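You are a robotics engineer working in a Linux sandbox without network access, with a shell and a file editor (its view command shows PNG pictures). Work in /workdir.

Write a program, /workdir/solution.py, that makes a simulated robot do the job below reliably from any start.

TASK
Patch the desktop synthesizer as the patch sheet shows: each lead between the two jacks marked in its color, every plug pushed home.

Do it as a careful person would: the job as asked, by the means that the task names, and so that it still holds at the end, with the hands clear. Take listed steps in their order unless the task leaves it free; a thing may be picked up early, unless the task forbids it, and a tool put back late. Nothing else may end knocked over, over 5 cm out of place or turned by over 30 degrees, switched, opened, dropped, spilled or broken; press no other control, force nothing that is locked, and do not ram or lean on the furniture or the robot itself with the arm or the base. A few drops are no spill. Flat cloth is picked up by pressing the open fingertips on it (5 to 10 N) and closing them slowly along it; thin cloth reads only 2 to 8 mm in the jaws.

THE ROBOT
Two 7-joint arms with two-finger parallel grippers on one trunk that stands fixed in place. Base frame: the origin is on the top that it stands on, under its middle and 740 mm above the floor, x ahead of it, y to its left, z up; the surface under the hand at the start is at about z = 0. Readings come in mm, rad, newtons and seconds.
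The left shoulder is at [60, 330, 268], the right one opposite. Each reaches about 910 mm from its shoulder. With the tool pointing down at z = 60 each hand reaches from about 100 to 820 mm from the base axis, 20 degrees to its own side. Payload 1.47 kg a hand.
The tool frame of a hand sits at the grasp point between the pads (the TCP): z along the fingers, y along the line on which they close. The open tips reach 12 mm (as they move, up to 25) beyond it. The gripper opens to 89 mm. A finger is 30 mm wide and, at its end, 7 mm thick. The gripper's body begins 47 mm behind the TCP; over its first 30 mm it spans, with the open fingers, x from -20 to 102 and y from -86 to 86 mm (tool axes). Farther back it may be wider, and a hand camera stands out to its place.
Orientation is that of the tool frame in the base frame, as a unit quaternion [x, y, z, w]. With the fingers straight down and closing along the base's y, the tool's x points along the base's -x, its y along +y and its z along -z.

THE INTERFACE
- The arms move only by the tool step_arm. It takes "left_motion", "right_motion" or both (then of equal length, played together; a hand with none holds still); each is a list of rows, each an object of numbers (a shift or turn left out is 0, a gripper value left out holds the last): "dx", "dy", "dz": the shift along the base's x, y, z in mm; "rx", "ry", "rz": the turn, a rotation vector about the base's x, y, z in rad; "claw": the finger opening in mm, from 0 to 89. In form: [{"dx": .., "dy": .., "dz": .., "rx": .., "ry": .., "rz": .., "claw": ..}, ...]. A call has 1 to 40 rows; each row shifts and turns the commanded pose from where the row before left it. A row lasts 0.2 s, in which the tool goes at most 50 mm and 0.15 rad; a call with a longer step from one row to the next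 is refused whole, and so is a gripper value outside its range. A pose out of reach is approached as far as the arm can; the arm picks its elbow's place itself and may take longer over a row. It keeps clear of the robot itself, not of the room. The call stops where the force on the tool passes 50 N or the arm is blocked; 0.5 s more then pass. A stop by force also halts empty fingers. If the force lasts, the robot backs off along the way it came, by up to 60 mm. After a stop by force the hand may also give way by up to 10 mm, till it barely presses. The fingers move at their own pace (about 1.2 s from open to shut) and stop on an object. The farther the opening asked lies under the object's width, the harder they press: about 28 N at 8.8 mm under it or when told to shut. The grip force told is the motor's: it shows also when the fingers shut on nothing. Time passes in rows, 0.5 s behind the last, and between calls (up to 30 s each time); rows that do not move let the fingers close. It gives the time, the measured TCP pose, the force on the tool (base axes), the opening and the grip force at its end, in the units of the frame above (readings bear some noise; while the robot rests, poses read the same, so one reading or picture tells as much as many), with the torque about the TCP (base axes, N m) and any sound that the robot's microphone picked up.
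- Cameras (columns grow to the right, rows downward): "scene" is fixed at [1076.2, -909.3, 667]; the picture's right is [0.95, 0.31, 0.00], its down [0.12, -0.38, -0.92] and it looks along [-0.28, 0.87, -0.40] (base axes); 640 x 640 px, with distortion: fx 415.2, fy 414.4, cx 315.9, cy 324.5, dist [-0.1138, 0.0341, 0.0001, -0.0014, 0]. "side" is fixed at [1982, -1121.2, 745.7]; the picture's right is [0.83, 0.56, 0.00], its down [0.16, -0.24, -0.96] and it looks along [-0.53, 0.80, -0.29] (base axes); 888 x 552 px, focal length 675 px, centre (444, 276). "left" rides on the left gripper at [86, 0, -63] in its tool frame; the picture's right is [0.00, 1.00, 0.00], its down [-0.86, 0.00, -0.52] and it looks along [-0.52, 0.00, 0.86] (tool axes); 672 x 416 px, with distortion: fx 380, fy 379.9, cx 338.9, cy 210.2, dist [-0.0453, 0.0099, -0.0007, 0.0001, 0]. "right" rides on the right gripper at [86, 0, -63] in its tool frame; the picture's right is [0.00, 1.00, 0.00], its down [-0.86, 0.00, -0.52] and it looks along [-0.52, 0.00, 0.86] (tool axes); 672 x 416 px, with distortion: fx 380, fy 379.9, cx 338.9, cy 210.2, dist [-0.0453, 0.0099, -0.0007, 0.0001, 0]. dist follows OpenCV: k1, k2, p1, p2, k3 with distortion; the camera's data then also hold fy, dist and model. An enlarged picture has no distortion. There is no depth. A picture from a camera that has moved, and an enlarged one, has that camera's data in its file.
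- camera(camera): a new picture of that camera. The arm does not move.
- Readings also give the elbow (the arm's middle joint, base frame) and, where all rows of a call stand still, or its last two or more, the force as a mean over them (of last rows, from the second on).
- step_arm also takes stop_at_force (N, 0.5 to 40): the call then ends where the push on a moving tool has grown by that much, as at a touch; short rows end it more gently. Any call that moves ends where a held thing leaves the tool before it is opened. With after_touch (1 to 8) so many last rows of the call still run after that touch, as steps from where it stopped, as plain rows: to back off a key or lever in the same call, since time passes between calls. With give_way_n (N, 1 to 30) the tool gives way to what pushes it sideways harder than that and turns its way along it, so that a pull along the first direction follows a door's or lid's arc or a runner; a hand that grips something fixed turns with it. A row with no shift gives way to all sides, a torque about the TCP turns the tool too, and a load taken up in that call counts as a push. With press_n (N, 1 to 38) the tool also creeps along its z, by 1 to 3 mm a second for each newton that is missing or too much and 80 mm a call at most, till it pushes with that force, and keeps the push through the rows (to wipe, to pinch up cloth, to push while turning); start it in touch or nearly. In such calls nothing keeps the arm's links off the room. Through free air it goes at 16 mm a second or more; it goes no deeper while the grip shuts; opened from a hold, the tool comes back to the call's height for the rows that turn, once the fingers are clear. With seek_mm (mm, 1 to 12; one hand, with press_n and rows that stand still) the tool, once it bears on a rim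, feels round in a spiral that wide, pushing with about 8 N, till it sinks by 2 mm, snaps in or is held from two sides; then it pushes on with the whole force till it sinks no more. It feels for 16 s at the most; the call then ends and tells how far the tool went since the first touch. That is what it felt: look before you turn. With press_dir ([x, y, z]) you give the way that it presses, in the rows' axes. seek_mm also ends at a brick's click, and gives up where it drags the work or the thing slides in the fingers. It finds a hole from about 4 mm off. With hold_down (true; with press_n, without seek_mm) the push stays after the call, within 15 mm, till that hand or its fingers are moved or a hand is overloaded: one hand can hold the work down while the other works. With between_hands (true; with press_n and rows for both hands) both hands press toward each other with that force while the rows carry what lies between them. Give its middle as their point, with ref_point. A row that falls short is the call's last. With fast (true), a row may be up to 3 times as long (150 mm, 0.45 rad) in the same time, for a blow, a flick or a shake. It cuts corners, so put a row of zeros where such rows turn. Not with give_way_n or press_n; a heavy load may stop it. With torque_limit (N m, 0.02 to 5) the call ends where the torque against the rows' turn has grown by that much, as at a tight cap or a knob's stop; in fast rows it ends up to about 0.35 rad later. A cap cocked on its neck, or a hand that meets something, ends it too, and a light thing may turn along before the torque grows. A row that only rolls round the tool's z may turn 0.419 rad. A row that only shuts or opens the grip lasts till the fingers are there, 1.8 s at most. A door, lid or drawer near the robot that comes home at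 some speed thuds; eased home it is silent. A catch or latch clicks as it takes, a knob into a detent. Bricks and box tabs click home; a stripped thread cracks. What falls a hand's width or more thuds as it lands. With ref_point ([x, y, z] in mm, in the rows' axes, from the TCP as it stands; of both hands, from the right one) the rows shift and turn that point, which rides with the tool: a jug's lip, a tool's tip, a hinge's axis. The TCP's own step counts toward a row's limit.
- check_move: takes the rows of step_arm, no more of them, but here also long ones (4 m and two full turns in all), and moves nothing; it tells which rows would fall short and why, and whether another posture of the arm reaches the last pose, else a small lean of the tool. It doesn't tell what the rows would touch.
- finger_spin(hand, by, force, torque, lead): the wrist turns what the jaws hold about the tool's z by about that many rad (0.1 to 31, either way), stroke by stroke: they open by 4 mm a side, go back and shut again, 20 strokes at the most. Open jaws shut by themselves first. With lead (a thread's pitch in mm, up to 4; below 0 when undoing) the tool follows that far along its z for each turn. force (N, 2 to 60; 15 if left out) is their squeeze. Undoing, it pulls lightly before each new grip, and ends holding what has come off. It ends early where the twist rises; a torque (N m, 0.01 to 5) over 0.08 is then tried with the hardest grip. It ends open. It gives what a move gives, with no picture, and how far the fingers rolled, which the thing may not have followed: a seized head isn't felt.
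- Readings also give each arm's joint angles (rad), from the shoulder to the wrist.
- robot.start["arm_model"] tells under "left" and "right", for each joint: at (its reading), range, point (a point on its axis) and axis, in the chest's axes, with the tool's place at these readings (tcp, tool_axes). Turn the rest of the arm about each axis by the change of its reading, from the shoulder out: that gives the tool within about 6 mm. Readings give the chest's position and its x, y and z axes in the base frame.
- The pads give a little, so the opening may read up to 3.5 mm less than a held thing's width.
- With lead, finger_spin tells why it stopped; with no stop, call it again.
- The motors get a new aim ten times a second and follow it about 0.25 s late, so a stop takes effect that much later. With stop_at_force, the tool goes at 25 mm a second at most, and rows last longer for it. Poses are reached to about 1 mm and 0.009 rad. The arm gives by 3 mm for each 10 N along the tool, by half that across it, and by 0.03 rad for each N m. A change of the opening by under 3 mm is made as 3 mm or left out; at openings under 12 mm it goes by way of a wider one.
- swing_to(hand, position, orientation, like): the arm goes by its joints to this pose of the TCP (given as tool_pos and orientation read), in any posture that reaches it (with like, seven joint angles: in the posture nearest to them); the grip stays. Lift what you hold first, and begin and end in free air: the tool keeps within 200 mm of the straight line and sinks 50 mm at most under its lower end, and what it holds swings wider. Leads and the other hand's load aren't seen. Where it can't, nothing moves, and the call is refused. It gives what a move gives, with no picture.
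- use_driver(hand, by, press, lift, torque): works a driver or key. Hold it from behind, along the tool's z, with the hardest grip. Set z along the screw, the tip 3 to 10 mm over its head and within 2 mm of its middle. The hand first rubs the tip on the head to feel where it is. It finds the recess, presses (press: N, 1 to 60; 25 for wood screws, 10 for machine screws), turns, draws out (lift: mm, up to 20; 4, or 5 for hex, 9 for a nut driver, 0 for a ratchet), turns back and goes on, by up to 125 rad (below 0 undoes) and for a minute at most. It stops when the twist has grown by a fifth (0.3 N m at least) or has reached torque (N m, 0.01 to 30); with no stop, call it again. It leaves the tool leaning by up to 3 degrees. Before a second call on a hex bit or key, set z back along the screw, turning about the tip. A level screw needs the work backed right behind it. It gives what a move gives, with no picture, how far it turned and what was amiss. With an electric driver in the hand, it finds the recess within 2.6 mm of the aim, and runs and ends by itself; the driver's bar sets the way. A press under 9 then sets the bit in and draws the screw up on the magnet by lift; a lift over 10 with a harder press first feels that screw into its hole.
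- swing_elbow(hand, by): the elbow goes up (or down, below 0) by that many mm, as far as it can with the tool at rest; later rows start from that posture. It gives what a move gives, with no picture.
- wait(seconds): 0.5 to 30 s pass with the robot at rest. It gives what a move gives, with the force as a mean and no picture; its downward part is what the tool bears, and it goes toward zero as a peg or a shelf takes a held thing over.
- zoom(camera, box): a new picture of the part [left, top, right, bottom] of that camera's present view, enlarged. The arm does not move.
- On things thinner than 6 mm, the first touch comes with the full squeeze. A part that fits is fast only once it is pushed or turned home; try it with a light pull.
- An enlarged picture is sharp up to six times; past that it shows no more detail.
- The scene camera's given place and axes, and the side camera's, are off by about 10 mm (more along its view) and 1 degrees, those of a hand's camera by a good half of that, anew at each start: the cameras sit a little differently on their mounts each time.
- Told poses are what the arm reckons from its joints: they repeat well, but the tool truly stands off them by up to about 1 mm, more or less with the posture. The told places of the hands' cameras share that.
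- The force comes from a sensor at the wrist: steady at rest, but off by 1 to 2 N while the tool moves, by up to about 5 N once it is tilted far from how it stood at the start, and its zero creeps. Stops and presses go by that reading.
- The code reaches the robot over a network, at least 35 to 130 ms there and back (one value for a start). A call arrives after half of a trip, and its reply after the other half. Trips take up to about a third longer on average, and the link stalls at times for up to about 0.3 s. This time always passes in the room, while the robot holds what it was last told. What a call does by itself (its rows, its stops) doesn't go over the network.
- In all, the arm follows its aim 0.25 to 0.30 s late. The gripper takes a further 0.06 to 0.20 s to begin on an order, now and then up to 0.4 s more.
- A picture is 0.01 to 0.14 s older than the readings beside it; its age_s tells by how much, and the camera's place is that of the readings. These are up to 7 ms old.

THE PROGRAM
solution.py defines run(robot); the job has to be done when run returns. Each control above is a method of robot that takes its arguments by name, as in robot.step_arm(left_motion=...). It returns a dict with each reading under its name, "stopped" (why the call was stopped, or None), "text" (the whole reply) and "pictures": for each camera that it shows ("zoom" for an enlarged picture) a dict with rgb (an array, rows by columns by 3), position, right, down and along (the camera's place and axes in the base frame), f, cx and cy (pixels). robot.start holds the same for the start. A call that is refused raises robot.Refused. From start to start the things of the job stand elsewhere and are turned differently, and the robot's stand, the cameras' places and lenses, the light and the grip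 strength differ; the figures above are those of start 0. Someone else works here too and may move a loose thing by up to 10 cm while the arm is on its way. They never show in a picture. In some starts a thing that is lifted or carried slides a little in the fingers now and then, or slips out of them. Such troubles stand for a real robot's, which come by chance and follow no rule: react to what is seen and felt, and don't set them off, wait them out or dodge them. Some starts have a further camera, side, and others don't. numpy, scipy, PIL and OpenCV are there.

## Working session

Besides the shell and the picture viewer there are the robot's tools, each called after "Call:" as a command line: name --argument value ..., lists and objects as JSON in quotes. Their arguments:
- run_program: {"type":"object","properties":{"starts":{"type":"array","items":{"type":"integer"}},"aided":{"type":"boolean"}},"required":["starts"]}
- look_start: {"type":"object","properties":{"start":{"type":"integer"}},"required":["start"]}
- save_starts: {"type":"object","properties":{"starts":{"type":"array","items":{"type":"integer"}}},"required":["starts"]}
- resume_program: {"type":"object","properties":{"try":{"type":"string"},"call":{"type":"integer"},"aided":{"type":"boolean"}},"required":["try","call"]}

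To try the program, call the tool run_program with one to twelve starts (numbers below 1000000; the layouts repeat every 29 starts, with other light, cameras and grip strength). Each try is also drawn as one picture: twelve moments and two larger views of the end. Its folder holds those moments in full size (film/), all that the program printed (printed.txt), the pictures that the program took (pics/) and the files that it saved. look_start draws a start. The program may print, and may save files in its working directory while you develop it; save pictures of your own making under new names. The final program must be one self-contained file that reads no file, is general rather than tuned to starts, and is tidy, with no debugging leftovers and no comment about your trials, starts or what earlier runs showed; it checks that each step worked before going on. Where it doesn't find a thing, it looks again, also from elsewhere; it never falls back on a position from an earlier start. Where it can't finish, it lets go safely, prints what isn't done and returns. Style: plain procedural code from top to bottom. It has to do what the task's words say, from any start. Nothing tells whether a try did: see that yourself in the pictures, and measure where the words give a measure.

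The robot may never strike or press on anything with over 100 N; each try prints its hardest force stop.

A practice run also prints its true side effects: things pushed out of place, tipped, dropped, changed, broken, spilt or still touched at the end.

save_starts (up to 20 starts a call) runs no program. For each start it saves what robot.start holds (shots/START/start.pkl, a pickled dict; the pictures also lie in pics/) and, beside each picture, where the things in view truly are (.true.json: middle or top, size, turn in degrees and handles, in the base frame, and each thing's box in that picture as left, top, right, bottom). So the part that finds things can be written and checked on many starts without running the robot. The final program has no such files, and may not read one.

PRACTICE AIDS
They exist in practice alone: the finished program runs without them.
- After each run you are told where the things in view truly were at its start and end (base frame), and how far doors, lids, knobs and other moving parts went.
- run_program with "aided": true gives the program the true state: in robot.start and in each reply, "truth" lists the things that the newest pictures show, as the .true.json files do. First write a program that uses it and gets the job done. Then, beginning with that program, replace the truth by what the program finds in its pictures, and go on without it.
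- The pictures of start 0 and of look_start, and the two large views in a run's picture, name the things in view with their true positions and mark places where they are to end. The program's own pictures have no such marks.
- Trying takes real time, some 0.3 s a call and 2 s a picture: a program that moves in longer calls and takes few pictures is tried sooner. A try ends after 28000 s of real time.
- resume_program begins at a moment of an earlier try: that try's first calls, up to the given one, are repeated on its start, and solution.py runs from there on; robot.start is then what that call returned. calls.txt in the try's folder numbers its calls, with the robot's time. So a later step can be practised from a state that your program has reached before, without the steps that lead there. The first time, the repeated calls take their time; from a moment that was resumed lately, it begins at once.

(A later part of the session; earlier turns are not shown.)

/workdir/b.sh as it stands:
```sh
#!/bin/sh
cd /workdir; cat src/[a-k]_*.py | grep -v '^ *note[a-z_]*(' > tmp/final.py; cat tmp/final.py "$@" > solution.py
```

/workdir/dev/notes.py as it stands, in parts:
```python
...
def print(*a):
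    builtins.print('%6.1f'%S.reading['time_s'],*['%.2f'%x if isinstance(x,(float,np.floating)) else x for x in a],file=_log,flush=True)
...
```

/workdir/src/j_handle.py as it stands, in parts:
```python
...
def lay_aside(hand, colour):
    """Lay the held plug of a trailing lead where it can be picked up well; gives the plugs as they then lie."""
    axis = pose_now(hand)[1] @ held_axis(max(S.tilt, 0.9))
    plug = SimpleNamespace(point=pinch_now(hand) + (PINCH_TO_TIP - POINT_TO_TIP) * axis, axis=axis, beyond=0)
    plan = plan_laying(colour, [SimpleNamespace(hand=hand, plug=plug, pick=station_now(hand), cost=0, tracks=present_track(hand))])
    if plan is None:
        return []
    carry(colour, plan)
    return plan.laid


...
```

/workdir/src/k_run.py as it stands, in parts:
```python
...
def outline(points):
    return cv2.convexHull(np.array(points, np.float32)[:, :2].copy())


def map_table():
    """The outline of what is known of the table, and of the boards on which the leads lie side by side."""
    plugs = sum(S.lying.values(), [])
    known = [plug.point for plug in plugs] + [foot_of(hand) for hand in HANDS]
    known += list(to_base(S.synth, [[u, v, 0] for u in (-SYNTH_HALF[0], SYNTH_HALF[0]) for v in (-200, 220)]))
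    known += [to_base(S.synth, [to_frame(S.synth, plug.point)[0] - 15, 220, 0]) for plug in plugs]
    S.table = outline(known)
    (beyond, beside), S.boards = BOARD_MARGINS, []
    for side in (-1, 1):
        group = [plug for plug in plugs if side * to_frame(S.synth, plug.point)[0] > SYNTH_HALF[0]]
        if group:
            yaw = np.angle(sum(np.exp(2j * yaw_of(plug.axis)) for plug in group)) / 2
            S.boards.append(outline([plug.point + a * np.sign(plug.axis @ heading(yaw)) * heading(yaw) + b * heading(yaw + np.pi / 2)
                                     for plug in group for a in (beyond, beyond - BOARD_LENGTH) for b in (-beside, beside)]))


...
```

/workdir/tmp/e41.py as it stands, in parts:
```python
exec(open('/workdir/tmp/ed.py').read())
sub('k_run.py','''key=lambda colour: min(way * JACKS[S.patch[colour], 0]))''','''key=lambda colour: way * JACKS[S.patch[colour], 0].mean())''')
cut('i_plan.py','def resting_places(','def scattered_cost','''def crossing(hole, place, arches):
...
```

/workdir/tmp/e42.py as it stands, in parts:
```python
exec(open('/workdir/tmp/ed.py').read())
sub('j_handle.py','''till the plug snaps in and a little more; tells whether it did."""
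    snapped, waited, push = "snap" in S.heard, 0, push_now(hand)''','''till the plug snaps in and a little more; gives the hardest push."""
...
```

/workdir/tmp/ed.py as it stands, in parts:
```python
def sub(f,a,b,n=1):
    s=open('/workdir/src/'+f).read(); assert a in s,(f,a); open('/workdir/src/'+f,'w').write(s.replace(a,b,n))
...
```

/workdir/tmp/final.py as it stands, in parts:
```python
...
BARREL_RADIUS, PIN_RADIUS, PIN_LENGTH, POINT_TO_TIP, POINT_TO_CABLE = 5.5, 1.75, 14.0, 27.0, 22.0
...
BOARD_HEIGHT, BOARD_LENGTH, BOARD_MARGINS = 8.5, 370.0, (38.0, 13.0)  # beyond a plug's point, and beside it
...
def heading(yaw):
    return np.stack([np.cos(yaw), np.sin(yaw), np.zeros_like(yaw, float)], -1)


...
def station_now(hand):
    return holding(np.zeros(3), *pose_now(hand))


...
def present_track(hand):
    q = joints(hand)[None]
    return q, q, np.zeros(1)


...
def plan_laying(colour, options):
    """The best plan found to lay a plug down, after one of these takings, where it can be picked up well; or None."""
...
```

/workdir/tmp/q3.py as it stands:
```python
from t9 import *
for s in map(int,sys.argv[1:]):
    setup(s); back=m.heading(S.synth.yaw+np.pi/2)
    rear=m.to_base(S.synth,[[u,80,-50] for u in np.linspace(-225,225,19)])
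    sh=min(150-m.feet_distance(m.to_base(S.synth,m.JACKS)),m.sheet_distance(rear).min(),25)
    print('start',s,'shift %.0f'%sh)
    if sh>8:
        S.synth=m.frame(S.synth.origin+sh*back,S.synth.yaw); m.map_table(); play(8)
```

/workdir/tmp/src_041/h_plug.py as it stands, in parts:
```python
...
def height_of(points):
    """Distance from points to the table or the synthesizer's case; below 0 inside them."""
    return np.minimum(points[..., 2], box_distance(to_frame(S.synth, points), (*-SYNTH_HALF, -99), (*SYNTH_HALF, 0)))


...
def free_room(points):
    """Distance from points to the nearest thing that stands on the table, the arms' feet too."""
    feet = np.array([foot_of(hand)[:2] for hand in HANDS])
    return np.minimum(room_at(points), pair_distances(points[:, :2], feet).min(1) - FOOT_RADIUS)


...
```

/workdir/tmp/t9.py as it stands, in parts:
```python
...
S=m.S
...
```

```bash
cd /workdir && cat src/h_plug.py; python3 sv.py 2 700 runs/042_start388/s1314_green_approach_seated.jpg runs/042_start388/s1686_pink.jpg
```

```text
# ---------------------------------------------------------------- finding plugs

def learn_colours(hand, views):
    """A table for this camera: how likely each colour of pixel shows each lead, judged by the panel's white."""
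    points = to_base(S.synth, [[54 * module - 189 + u, v, 0] for module in (0, 3)
                               for u in range(-20, 21, 5) for v in range(-66, 30, 6)])
    seen = np.concatenate([sample(view, points[None])[0][in_picture(view, points, 3)]
                           for view in views if view.hand == hand]).astype(float)
    cast = seen[seen.max(1) < 250].sum(0)
    white = np.percentile(seen[:, 1], 62) * cast / cast[1]
    kinds = [(shade, 0.28, (0, 0.08, 0.18)) for shade in COLOURS.values()]
    kinds += [(shade, 0.25, (0, 0.05)) for shade in BACKGROUNDS]
    levels = np.arange(4, 256, 8, dtype=np.float32)
    pixels = np.stack(np.meshgrid(levels, levels, levels, indexing="ij"), -1).reshape(-1, 3)
    odds = []
    for shade, dimmest, glosses in kinds:
        shown = np.array([np.minimum(white * gain * (np.array(shade) + gloss), 255)
                          for gain in np.geomspace(dimmest, 1.4, 16) for gloss in glosses], np.float32)
        spread = 5 + 0.035 * np.linalg.norm(shown, axis=1)
        odds.append((np.exp(-0.5 * (pair_distances(pixels, shown) / spread) ** 2) / spread ** 3).mean(1))
    total, S.colour_table[hand] = sum(odds) + 2e-7, {}
    for odd, (name, shade) in zip(odds, COLOURS.items()):
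        strength = (pixels / white).min(1) if name == "white" else np.ptp(pixels / white, axis=1) / np.ptp(shade)
        S.colour_table[hand][name] = (strength * odd / total).astype(np.float32).reshape(32, 32, 32)


def likeness(view, colour, size):
    """How much each pixel shows the lead, from 0 to 1, with size pixels to the mm; the sheet is left out."""
    rgb = cv2.GaussianBlur(view.rgb, (0, 0), 0.6) >> 3
    image = S.colour_table[view.hand][colour][rgb[..., 0], rgb[..., 1], rgb[..., 2]]
    nearby = cv2.dilate(cv2.GaussianBlur(image, (0, 0), 1.5 * size), np.ones((int(24 * size) | 1,) * 2, np.uint8))
    image = np.clip(image / np.maximum(0.65 * nearby, 0.2) - 0.25, 0, 1)
    face = on_sheet(S.sheet, *np.mgrid[-SHEET_HALF_WIDTH:SHEET_HALF_WIDTH:22j, 0:300:16j])
    face = project(view, face[in_picture(view, face, -300)])
    if len(face):
        cv2.fillConvexPoly(image, cv2.convexHull(face.astype(np.int32)), 0)
    knobs = to_base(S.synth, [[u, v, z] for u in range(-212, 213, 53) for v in (30, 54) for z in (0, 15)])
    if colour == "white" and in_picture(view, knobs, -300).any():
        cv2.fillConvexPoly(image, cv2.convexHull(project(view, knobs[in_picture(view, knobs, -300)]).astype(np.int32)), 0)
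    return cv2.GaussianBlur(image, (0, 0), 0.5 * size)


def plug_template(gap):
    """Spots just inside and outside a plug's outline, as rows (from the tip, sideways, bulge of a rim, weight)."""
    sides = [(s, k * w, 0, 0, k) for s, w in ((17, 5.6), (20, 5.6), (24, 5.6), (28, 5.6), (32, 5.6), (35, 5.5))
             for k in (-1, 1)]
    front = [(13.8, w, -np.sqrt(27 - w * w), -1, 0) for w in (-3.8, -3, 3, 3.8)]
    back = [(s, k * w, 1.5, 0, k) for s, w in ((40.5, 4.7), (46, 2.9), (49.5, 2.6)) for k in (-1, 1)]
    return np.array([(s + way * gap * ds, w + way * gap * dw, bulge, -way * weight / len(spots))
                     for weight, spots in ((0.5, sides), (0.2, front), (0.3, back))
                     for s, w, bulge, ds, dw in spots for way in (-1, 1)])


def height_of(points):
    """Distance from points to the table or the synthesizer's case; below 0 inside them."""
    return np.minimum(points[..., 2], box_distance(to_frame(S.synth, points), (*-SYNTH_HALF, -99), (*SYNTH_HALF, 0)))


def plug_scores(views, images, points, axes, gap=1.4, third=0.0):
    """How well the two best pictures, and with that share a third, show a plug at each point with each axis; at most 1."""
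    from_tip, sideways, bulge, weights = plug_template(gap).T
    scores = []
    for view, image in zip(views, images):
        sight = unit(points - view.told[0])
        across = np.cross(axes, sight)
        slant = np.abs((axes * sight).sum(1)) / np.maximum(np.linalg.norm(across, axis=1), 0.3)
        along = POINT_TO_TIP - from_tip - slant[:, None] * bulge
        spots = points[:, None] + along[..., None] * axes[:, None] + sideways[:, None] * unit(across)[:, None]
        scores.append(sample(view, spots, image) @ weights * in_picture(view, points, 4))
    sunk = np.max([radius - height_of(points + along * axes) for along, radius in ((POINT_TO_TIP, 1), (0, 5), (-POINT_TO_CABLE, 2))], 0)
    shares = np.array([1, 1, third])[:len(views)]
    match = shares @ np.sort(scores, axis=0)[::-1][:len(shares)] / shares.sum()
    return match - 0.0004 * np.abs(points[:, 2] - 10) - 0.025 * np.maximum(sunk - 3, 0)


def blob_pixels(image, size):
    """Where the colour lies about as thick as a plug's barrel."""
    thick = cv2.GaussianBlur(image, (0, 0), 3.5 * size) - 0.8 * cv2.GaussianBlur(image, (0, 0), 12 * size)
    window = np.ones((int(16 * size) | 1,) * 2, np.uint8)
    rows, columns = np.nonzero((thick == cv2.dilate(thick, window)) & (thick > 0.25))
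    order = np.argsort(-thick[rows, columns])
    return np.c_[columns, rows][order]


def rough_plugs(views, images, points):
    """How well a plug fits somewhere along a row of points, and its best point and axis, facing either way."""
    axes = np.array([np.cos(dip) * heading(yaw) - np.sin(dip) * UP for dip in (0.1, 0.6, 1.1)
                     for yaw in np.radians(np.arange(0, 360, 12))])
    points, axes = np.repeat(points, len(axes), 0), np.tile(axes, (len(points), 1))
    scores = plug_scores(views, images, points, axes, 2.4)
    best = [np.where(way * axes @ axes[scores.argmax()] > 0, scores, -1).argmax() for way in (1, -1)]
    return scores.max(), [(points[k], axes[k]) for k in best]


def refine_plug(views, images, point, axis):
    """The plug that fits best: draw places and axes at random, each time round the best of those before."""
    random, mean, spread = np.random.default_rng(0), np.r_[point, 14 * axis], np.diag([9.0, 9, 25, 9, 9, 25])
    for gap in np.geomspace(2.2, 0.7, 12):
        tried = random.multivariate_normal(mean, spread, 240)
        tried[:, 3:] = 14 * unit(tried[:, 3:])
        good = tried[np.argsort(-plug_scores(views, images, tried[:, :3], tried[:, 3:] / 14, gap, 0.3))[:24]]
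        mean, spread = good.mean(0), 0.35 * spread + (good - mean).T @ (good - mean) / len(good)
    point, axis = np.r_[mean[:2], max(mean[2], LEAST_HEIGHT)], unit(mean[3:])
    return SimpleNamespace(point=point, axis=axis, beyond=0, score=plug_scores(views, images, mean[None, :3], axis[None])[0])


def free_room(points):
    """Distance from points to the nearest thing that stands on the table, the arms' feet too."""
    feet = np.array([foot_of(hand)[:2] for hand in HANDS])
    return np.minimum(room_at(points), pair_distances(points[:, :2], feet).min(1) - FOOT_RADIUS)


def plausible(plug):
    """A plug lies on something.  Parts of the panel and the robot can look like one, so more is asked close to them."""
    room, beside = free_room(plug.point * [[1, 1, 1], [1, 1, 0]])
    return room > 1 and height_of(plug.point) < 45 and plug.score > (0.55 if beside > 10 else 0.69)


def find_plugs(colour, views, centre, reach):
    """The loose plugs of that colour within reach of the centre, the plainest first."""
    sizes = [view.f / (1.1 * view.told[0][2]) for view in views]
    images = [likeness(view, colour, size) for view, size in zip(views, sizes)]
    found = []
    for view, image, size in zip(views, images, sizes):
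        rows = []
        for pixel in blob_pixels(image, size)[:60]:
            camera, sight = ray(view, pixel)
            points = camera + np.outer((np.arange(125, 4, -7) - camera[2]) / min(sight[2], -0.1), sight)
            points = points[np.minimum.accumulate(free_room(points) > 2) & (np.linalg.norm((points - centre)[:, :2], axis=1) < reach)]
            if len(points):
                rows.append((sight, *rough_plugs(views, images, points)))
        for sight, score, starts in sorted(rows, key=lambda row: -row[1])[:12]:
            known = [np.linalg.norm(np.cross(plug.point - camera, sight)) for plug in found if plausible(plug)]
            if score > 0.15 and min(known, default=99) > 9:
                found.append(max((refine_plug(views, images, *start) for start in starts), key=lambda plug: plug.score))
    plugs, taken = [], [to_base(S.synth, JACKS[jack] + 13 * UP) for jack in S.seated]
    for plug in sorted(filter(plausible, found), key=lambda plug: -plug.score):
        if all(np.linalg.norm(plug.point - point) > 14 for point in taken):
            plugs.append(plug)
            taken.append(plug.point)
    return plugs


def plugs_shown(views, synth):
    """For each seated plug, how plainly its colour shows over its jack in the best of the pictures."""
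    shown = dict.fromkeys(S.seated, 0.0)
    for view in views:
        for colour in set(S.seated.values()):
            image = likeness(view, colour, view.f / 380)
            for jack in set(S.seated) & set(S.patch[colour]):
                barrel = to_base(synth, JACKS[jack] + np.outer([4, 9, 14, 19], UP))
                seen = sample(view, barrel[None], image)[0] * in_picture(view, barrel)
                shown[jack] = max(shown[jack], (seen.min() + seen.mean()) / 2)
    return shown


def trace_cable(colour, views, start, way):
    """Follow the cable from one of its ends, keeping the likeliest ways; gives points along it and how well each shows."""
    images = []
    for view in views:
        size = view.f / view.told[0][2]
        image = likeness(view, colour, size)
        thin = image - cv2.morphologyEx(image, cv2.MORPH_OPEN, np.ones((int(14 * size) | 1,) * 2, np.uint8))
        images.append(np.minimum(cv2.GaussianBlur(thin, (0, 0), 1.2 * size), 0.4) / 0.4)
    random, ways = np.random.default_rng(0), way[None]
    paths, shown, scores = start[None, None], np.zeros((1, 1)), np.zeros(1)
    for _ in range(int(CABLE_LENGTH / TRACE_STEP)):
        old = np.repeat(np.arange(len(ways)), 12000 // len(ways))
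        new = unit(ways[old] + random.normal(0, 0.2, (len(old), 3)))
        points = paths[old, -1] + TRACE_STEP * new
        seen = np.mean([sample(view, points[None], image)[0] * in_picture(view, points) for view, image in zip(views, images)], 0)
        fresh = np.linalg.norm(paths[old, :-2] - points[:, None], axis=2).min(1, initial=99) > 10
        total = scores[old] + fresh * seen ** 2 - 1.2 * ((new - ways[old]) ** 2).sum(1) - 9 * (height_of(points) < 0)
        order = np.argsort(-total)
        kept = order[np.sort(np.unique(np.round(np.c_[points / 3, 3 * new])[order], axis=0, return_index=True)[1])[:800]]
        paths, shown = np.concatenate([paths[old[kept]], points[kept, None]], 1), np.c_[shown[old[kept]], seen[kept]]
        ways, scores = new[kept], total[kept]
    return paths[0], shown[0]


def cable_holds(colour, views, start, way, loose_ends):
    """Places to take the cable, followed from one end; loose_ends tells whether that end and the other are loose.
    A hold is like a level plug that points along the cable to a loose plug, which lies so much beyond it."""
    points, shown = trace_cable(colour, views, start, way)
    holds = []
    for k in range(2, len(points) - 2):
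        along = unit(points[k + 2] - points[k - 2])
        lengths = np.where(loose_ends, [k * TRACE_STEP, CABLE_LENGTH - k * TRACE_STEP], np.inf) + POINT_TO_CABLE
        if min(shown[k - 2:k + 3].min(), shown[:k + 3].mean()) > 0.5 and abs(along[2]) < 0.7 and lengths.min() < 195:
            holds.append(SimpleNamespace(point=points[k] - UP * min(height_of(points[k]) - LEAST_HEIGHT, 8),
                                         axis=heading(yaw_of(along if lengths.argmin() else -along)), beyond=lengths.min()))
    return holds


# ---------------------------------------------------------------- the plug in the fingers

def held_axis(tilt):
    return np.stack([np.sin(tilt), np.zeros_like(tilt, float), np.cos(tilt)], -1)


def held_picture(hand, around=()):
    position, axes = pose_now(hand)
    corners = np.array([[x, y, z] for x, z in ((-2, 60), (8, 22)) for y in (-14, 14)])
    return look_closer(hand, np.array([*(corners @ axes.T + position), *around]))


def pin_outline(camera, tilt):
    """Spots on the outline of the pin and the barrel's rim, from the ball of the tip: (spots, outward ways, weights)."""
    axis, side = held_axis(tilt), heading(np.pi / 2)
    sight = unit(PINCH + PINCH_TO_TIP * axis - camera)
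    ahead, near = unit(axis - (axis @ sight) * sight), held_axis(tilt + np.pi / 2)
    ways = [np.cos(angle) * ahead + np.sin(angle) * side for angle in np.linspace(-1.05, 1.05, 7)]
    spots = [(PIN_RADIUS * way, way, 0.25 / 7) for way in ways]
    spots += [(k * PIN_RADIUS * side - back * axis, k * side, 0.4 / 16) for back in range(1, 9) for k in (-1, 1)]
    face, bulge = (PIN_RADIUS - PIN_LENGTH) * axis, np.sign(near @ ahead) * near
    spots += [(face + k * w * side + np.sqrt(25 - w * w) * bulge, ahead, 0.35 / 8) for w in (2.4, 3, 3.6, 4.2) for k in (-1, 1)]
    return [np.array(part) for part in zip(*spots)]


def find_tip(views, level, expected_tilt):
    """Where the ball of the held plug's tip is in the tool; in the last picture it stands at that level."""
    position, axes = views[-1].tool
    camera = (camera_pose(views[-1])[0] - position) @ axes
    roots = [np.sqrt(cv2.GaussianBlur(view.rgb.astype(np.float32), (0, 0), view.f / 1000) + 4) for view in views]
    ahead, sideways = (part.reshape(-1, 1) for part in np.meshgrid(np.arange(-9, 33, 0.2), np.arange(-2, 2.1, 0.2)))
    arms = (ahead * np.cross(UP, axes[:, 1]) + sideways * axes[:, 1] + (level - (position + axes @ PINCH)[2]) * UP) @ axes
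    fits = [(0, None)]
    for tilt in np.radians(np.arange(4, 90, 4)):
        near = arms[np.abs(np.arctan2(arms[:, 0], arms[:, 2]) - tilt) < 0.09]
        if len(near):
            spots, ways, weights = pin_outline(camera, tilt)
            contrast = 1
            for view, image in zip(views, roots):
                inner, outer = (sample(view, (PINCH + near[:, None] + spots + gap * ways) @ view.tool[1].T + view.tool[0], image)
                                for gap in (-0.25, 0.25))
                contrast = contrast * (np.linalg.norm(outer - inner, axis=2) + 0.15)
            scores = (contrast ** (0.5 / len(views)) @ weights - 0.5 * (tilt - expected_tilt) ** 2
                      - 0.003 * (np.linalg.norm(near, axis=1) - PINCH_TO_TIP) ** 2)
            fits.append((scores.max(), PINCH + near[scores.argmax()]))
    score, ball = max(fits, key=lambda fit: fit[0])
    note("pin", score, ball)
    if score < 0.6:
        raise Setback("no plug shows in the fingers")
    return ball
```

View /workdir/tmp/m.png

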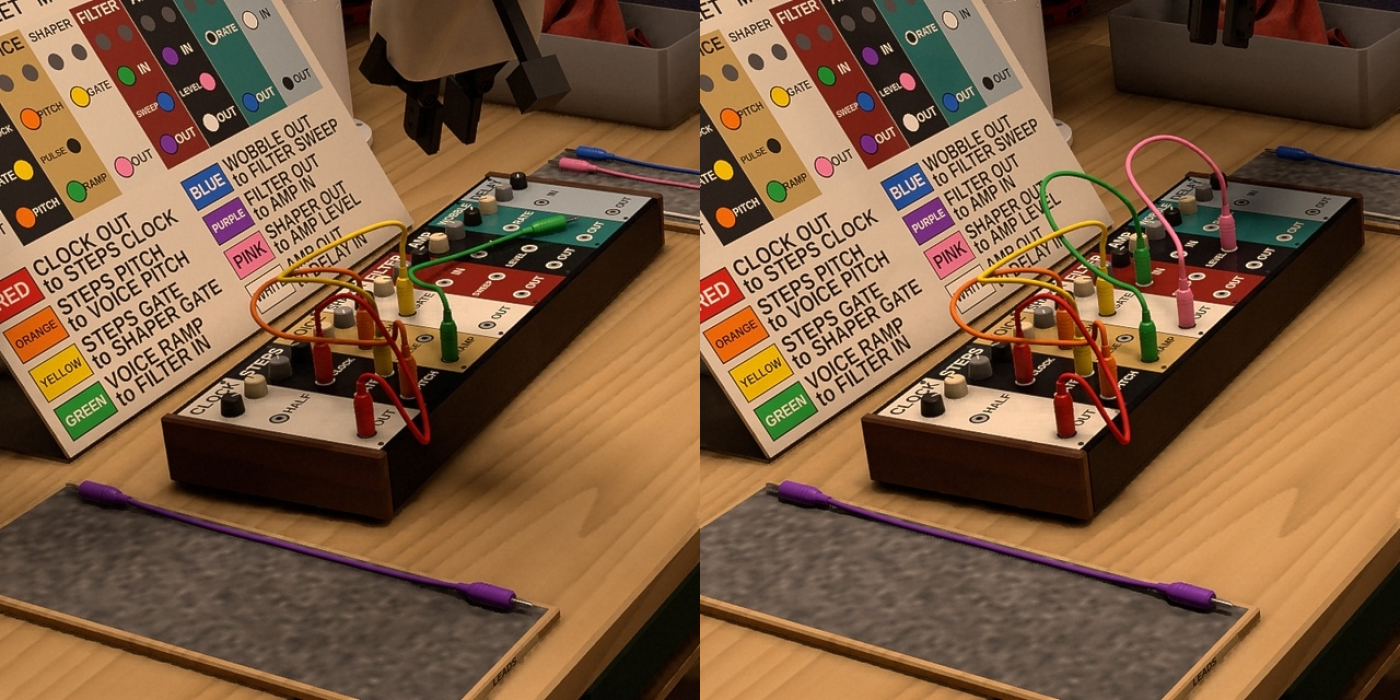

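```bash
cd /workdir && ./b.sh && python3 - <<'EOF'
import ast,re,collections
src=open('solution.py').read(); t=ast.parse(src)
print(len(src.splitlines()),'lines')
L=[(i+1,len(l)) for i,l in enumerate(src.splitlines()) if len(l)>130]; print('long',len(L),L)
names=collections.Counter(n.id for n in ast.walk(t) if isinstance(n,ast.Name) and isinstance(n.ctx,ast.Load))
for n in t.body:
    if isinstance(n,ast.FunctionDef) and not names[n.name]: print('unused fn',n.name)
    if isinstance(n,ast.Assign):
        for x in ast.walk(n):
            if isinstance(x,ast.Name) and isinstance(x.ctx,ast.Store) and x.id.isupper() and not names[x.id]: print('unused const',x.id)
for f in ast.walk(t):
    if isinstance(f,ast.FunctionDef):
        st={n.id for n in ast.walk(f) if isinstance(n,ast.Name) and isinstance(n.ctx,ast.Store)}|{a.arg for a in f.args.args}
        ld={n.id for n in ast.walk(f) if isinstance(n,ast.Name) and isinstance(n.ctx,ast.Load)}
        u=st-ld-{'_'}
        if u: print('unused in',f.name,u)
at=collections.defaultdict(set)
for n in ast.walk(t):
    if isinstance(n,ast.Attribute) and isinstance(n.value,ast.Name) and n.value.id=='S': at[n.attr].add(type(n.ctx).__name__)
print({k:v for k,v in at.items() if len(v)==1})
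print(re.findall(r'.*(?:note|truth|pickle|open\().*',src))
EOF
```

```text
2318 lines
long 4 [(893, 136), (952, 134), (1947, 131), (2246, 133)]
unused fn run
{}
[]
```

```bash
cd /workdir && cat > tmp/e50.py <<'EOF'
exec(open('/workdir/tmp/ed.py').read())
sub('h_plug.py','''    sunk = np.max([radius - height_of(points + along * axes) for along, radius in ((POINT_TO_TIP, 1), (0, 5), (-POINT_TO_CABLE, 2))], 0)
''','''    sunk = np.max([radius - height_of(points + along * axes)
                   for along, radius in ((POINT_TO_TIP, 1), (0, 5), (-POINT_TO_CABLE, 2))], 0)
''',1)
sub('h_plug.py','''            points = points[np.minimum.accumulate(free_room(points) > 2) & (np.linalg.norm((points - centre)[:, :2], axis=1) < reach)]
''','''            unhidden = np.minimum.accumulate(free_room(points) > 2)
            points = points[unhidden & (np.linalg.norm((points - centre)[:, :2], axis=1) < reach)]
''',1)
sub('j_handle.py','''    plan = plan_laying(colour, [SimpleNamespace(hand=hand, plug=plug, pick=station_now(hand), cost=0, tracks=present_track(hand))])
''','''    taking = SimpleNamespace(hand=hand, plug=plug, pick=station_now(hand), cost=0, tracks=present_track(hand))
    plan = plan_laying(colour, [taking])
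''',1)
sub('k_run.py','''            S.boards.append(outline([plug.point + a * np.sign(plug.axis @ heading(yaw)) * heading(yaw) + b * heading(yaw + np.pi / 2)
                                     for plug in group for a in (beyond, beyond - BOARD_LENGTH) for b in (-beside, beside)]))
''','''            along, across = heading(yaw), heading(yaw + np.pi / 2)
            S.boards.append(outline([plug.point + a * np.sign(plug.axis @ along) * along + b * across for plug in group
                                     for a in (beyond, beyond - BOARD_LENGTH) for b in (-beside, beside)]))
''',1)
EOF
python3 tmp/e50.py && ./b.sh dev/truth.py && cd tmp && (python3 q3.py 13 & python3 t9.py 15; wait) 2>&1 | cut -c1-150; cd .. ; rm -rf tmp/src_043; cp -r src tmp/src_043; ./d.sh dev/n8.py dev/few.py dev/fast.py dev/end.py
```

```text
start 13 shift 17
whi move right 5.95 roll 0.0 [([287., 153.])] 10s | r j15 4.8 t55 r0 yaw 60 H 345 rest [-116 -164 -41] -150 0s | r j18 2.0 t55 r16 yaw 20 H 150  0s
blu r j11 4.8 t55 r0 yaw 60 H 540 rest [-148 -132 -41] -150 5s | l j17 2.3 t55 r0 yaw -160 H 217  0s
pur r j13 4.2 t54 r0 yaw 20 H 365 rest [-145 -30  9] -170 5s | r j12 1.3 t55 r0 yaw 160 H 135  0s
pin r j9 5.6 t55 r0 yaw 60 H 470 rest [-240 -130 -41] -160 6s | r j14 2.3 t55 r0 yaw 60 H 225  0s
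gre r j7 3.8 t54 r0 yaw 60 H 345 rest [-278 -164 -41] -150 6s | l j10 1.9 t55 r0 yaw 20 H 175  0s
yel r j3 5.5 t55 r-17 yaw 60 H 540 rest [-289 -162 -41] -140 6s | l j8 1.8 t55 r0 yaw 20 H 217  0s
ora r j4 5.9 t66 r0 yaw -80 H 345 rest [-348  18 -32] 160 7s | r j5 1.4 t55 r0 yaw 160 H 224  0s
red r j2 3.0 t65 r0 yaw 20 H 345 rest [-348 -66 -32] -160 8s | r j1 0.5 t55 r0 yaw -140 H 135  0s
start 15 feet [-517. -173.  142. -202.]
whi r j15 7.0 t66 r0 yaw 60 H 345 rest [-116 -164 -41] -150 11s | r j18 2.0 t55 r16 yaw 20 H 150  1s
blu r j11 4.5 t55 r0 yaw 60 H 400 rest [-148 -132 -41] -150 5s | l j17 2.3 t55 r0 yaw -160 H 217  0s
pur r j13 4.3 t55 r0 yaw 20 H 365 rest [-145 -30  9] -170 7s | r j12 1.3 t55 r0 yaw -180 H 172  0s
pin r j9 5.7 t55 r0 yaw 60 H 540 rest [-240 -130 -41] -160 6s | r j14 2.2 t55 r0 yaw 60 H 225  0s
gre r j7 4.3 t55 r0 yaw 60 H 345 rest [-294 -130 -32] -160 6s | r j10 1.5 t55 r0 yaw 160 H 225  0s
yel r j8 7.0 t66 r0 yaw 20 H 540 rest [-203 -130 -41] -140 14s | r j3 1.3 t55 r0 yaw -160 H 135  0s
ora r j4 4.2 t55 r0 yaw -80 H 345 rest [-358 -19 -32] 170 9s | r j5 1.3 t55 r0 yaw 160 H 224  0s
red r j2 1.9 t55 r0 yaw 20 H 345 rest [-348 -66 -32] -160 10s | r j1 0.5 t55 r0 yaw -140 H 135  0s
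```

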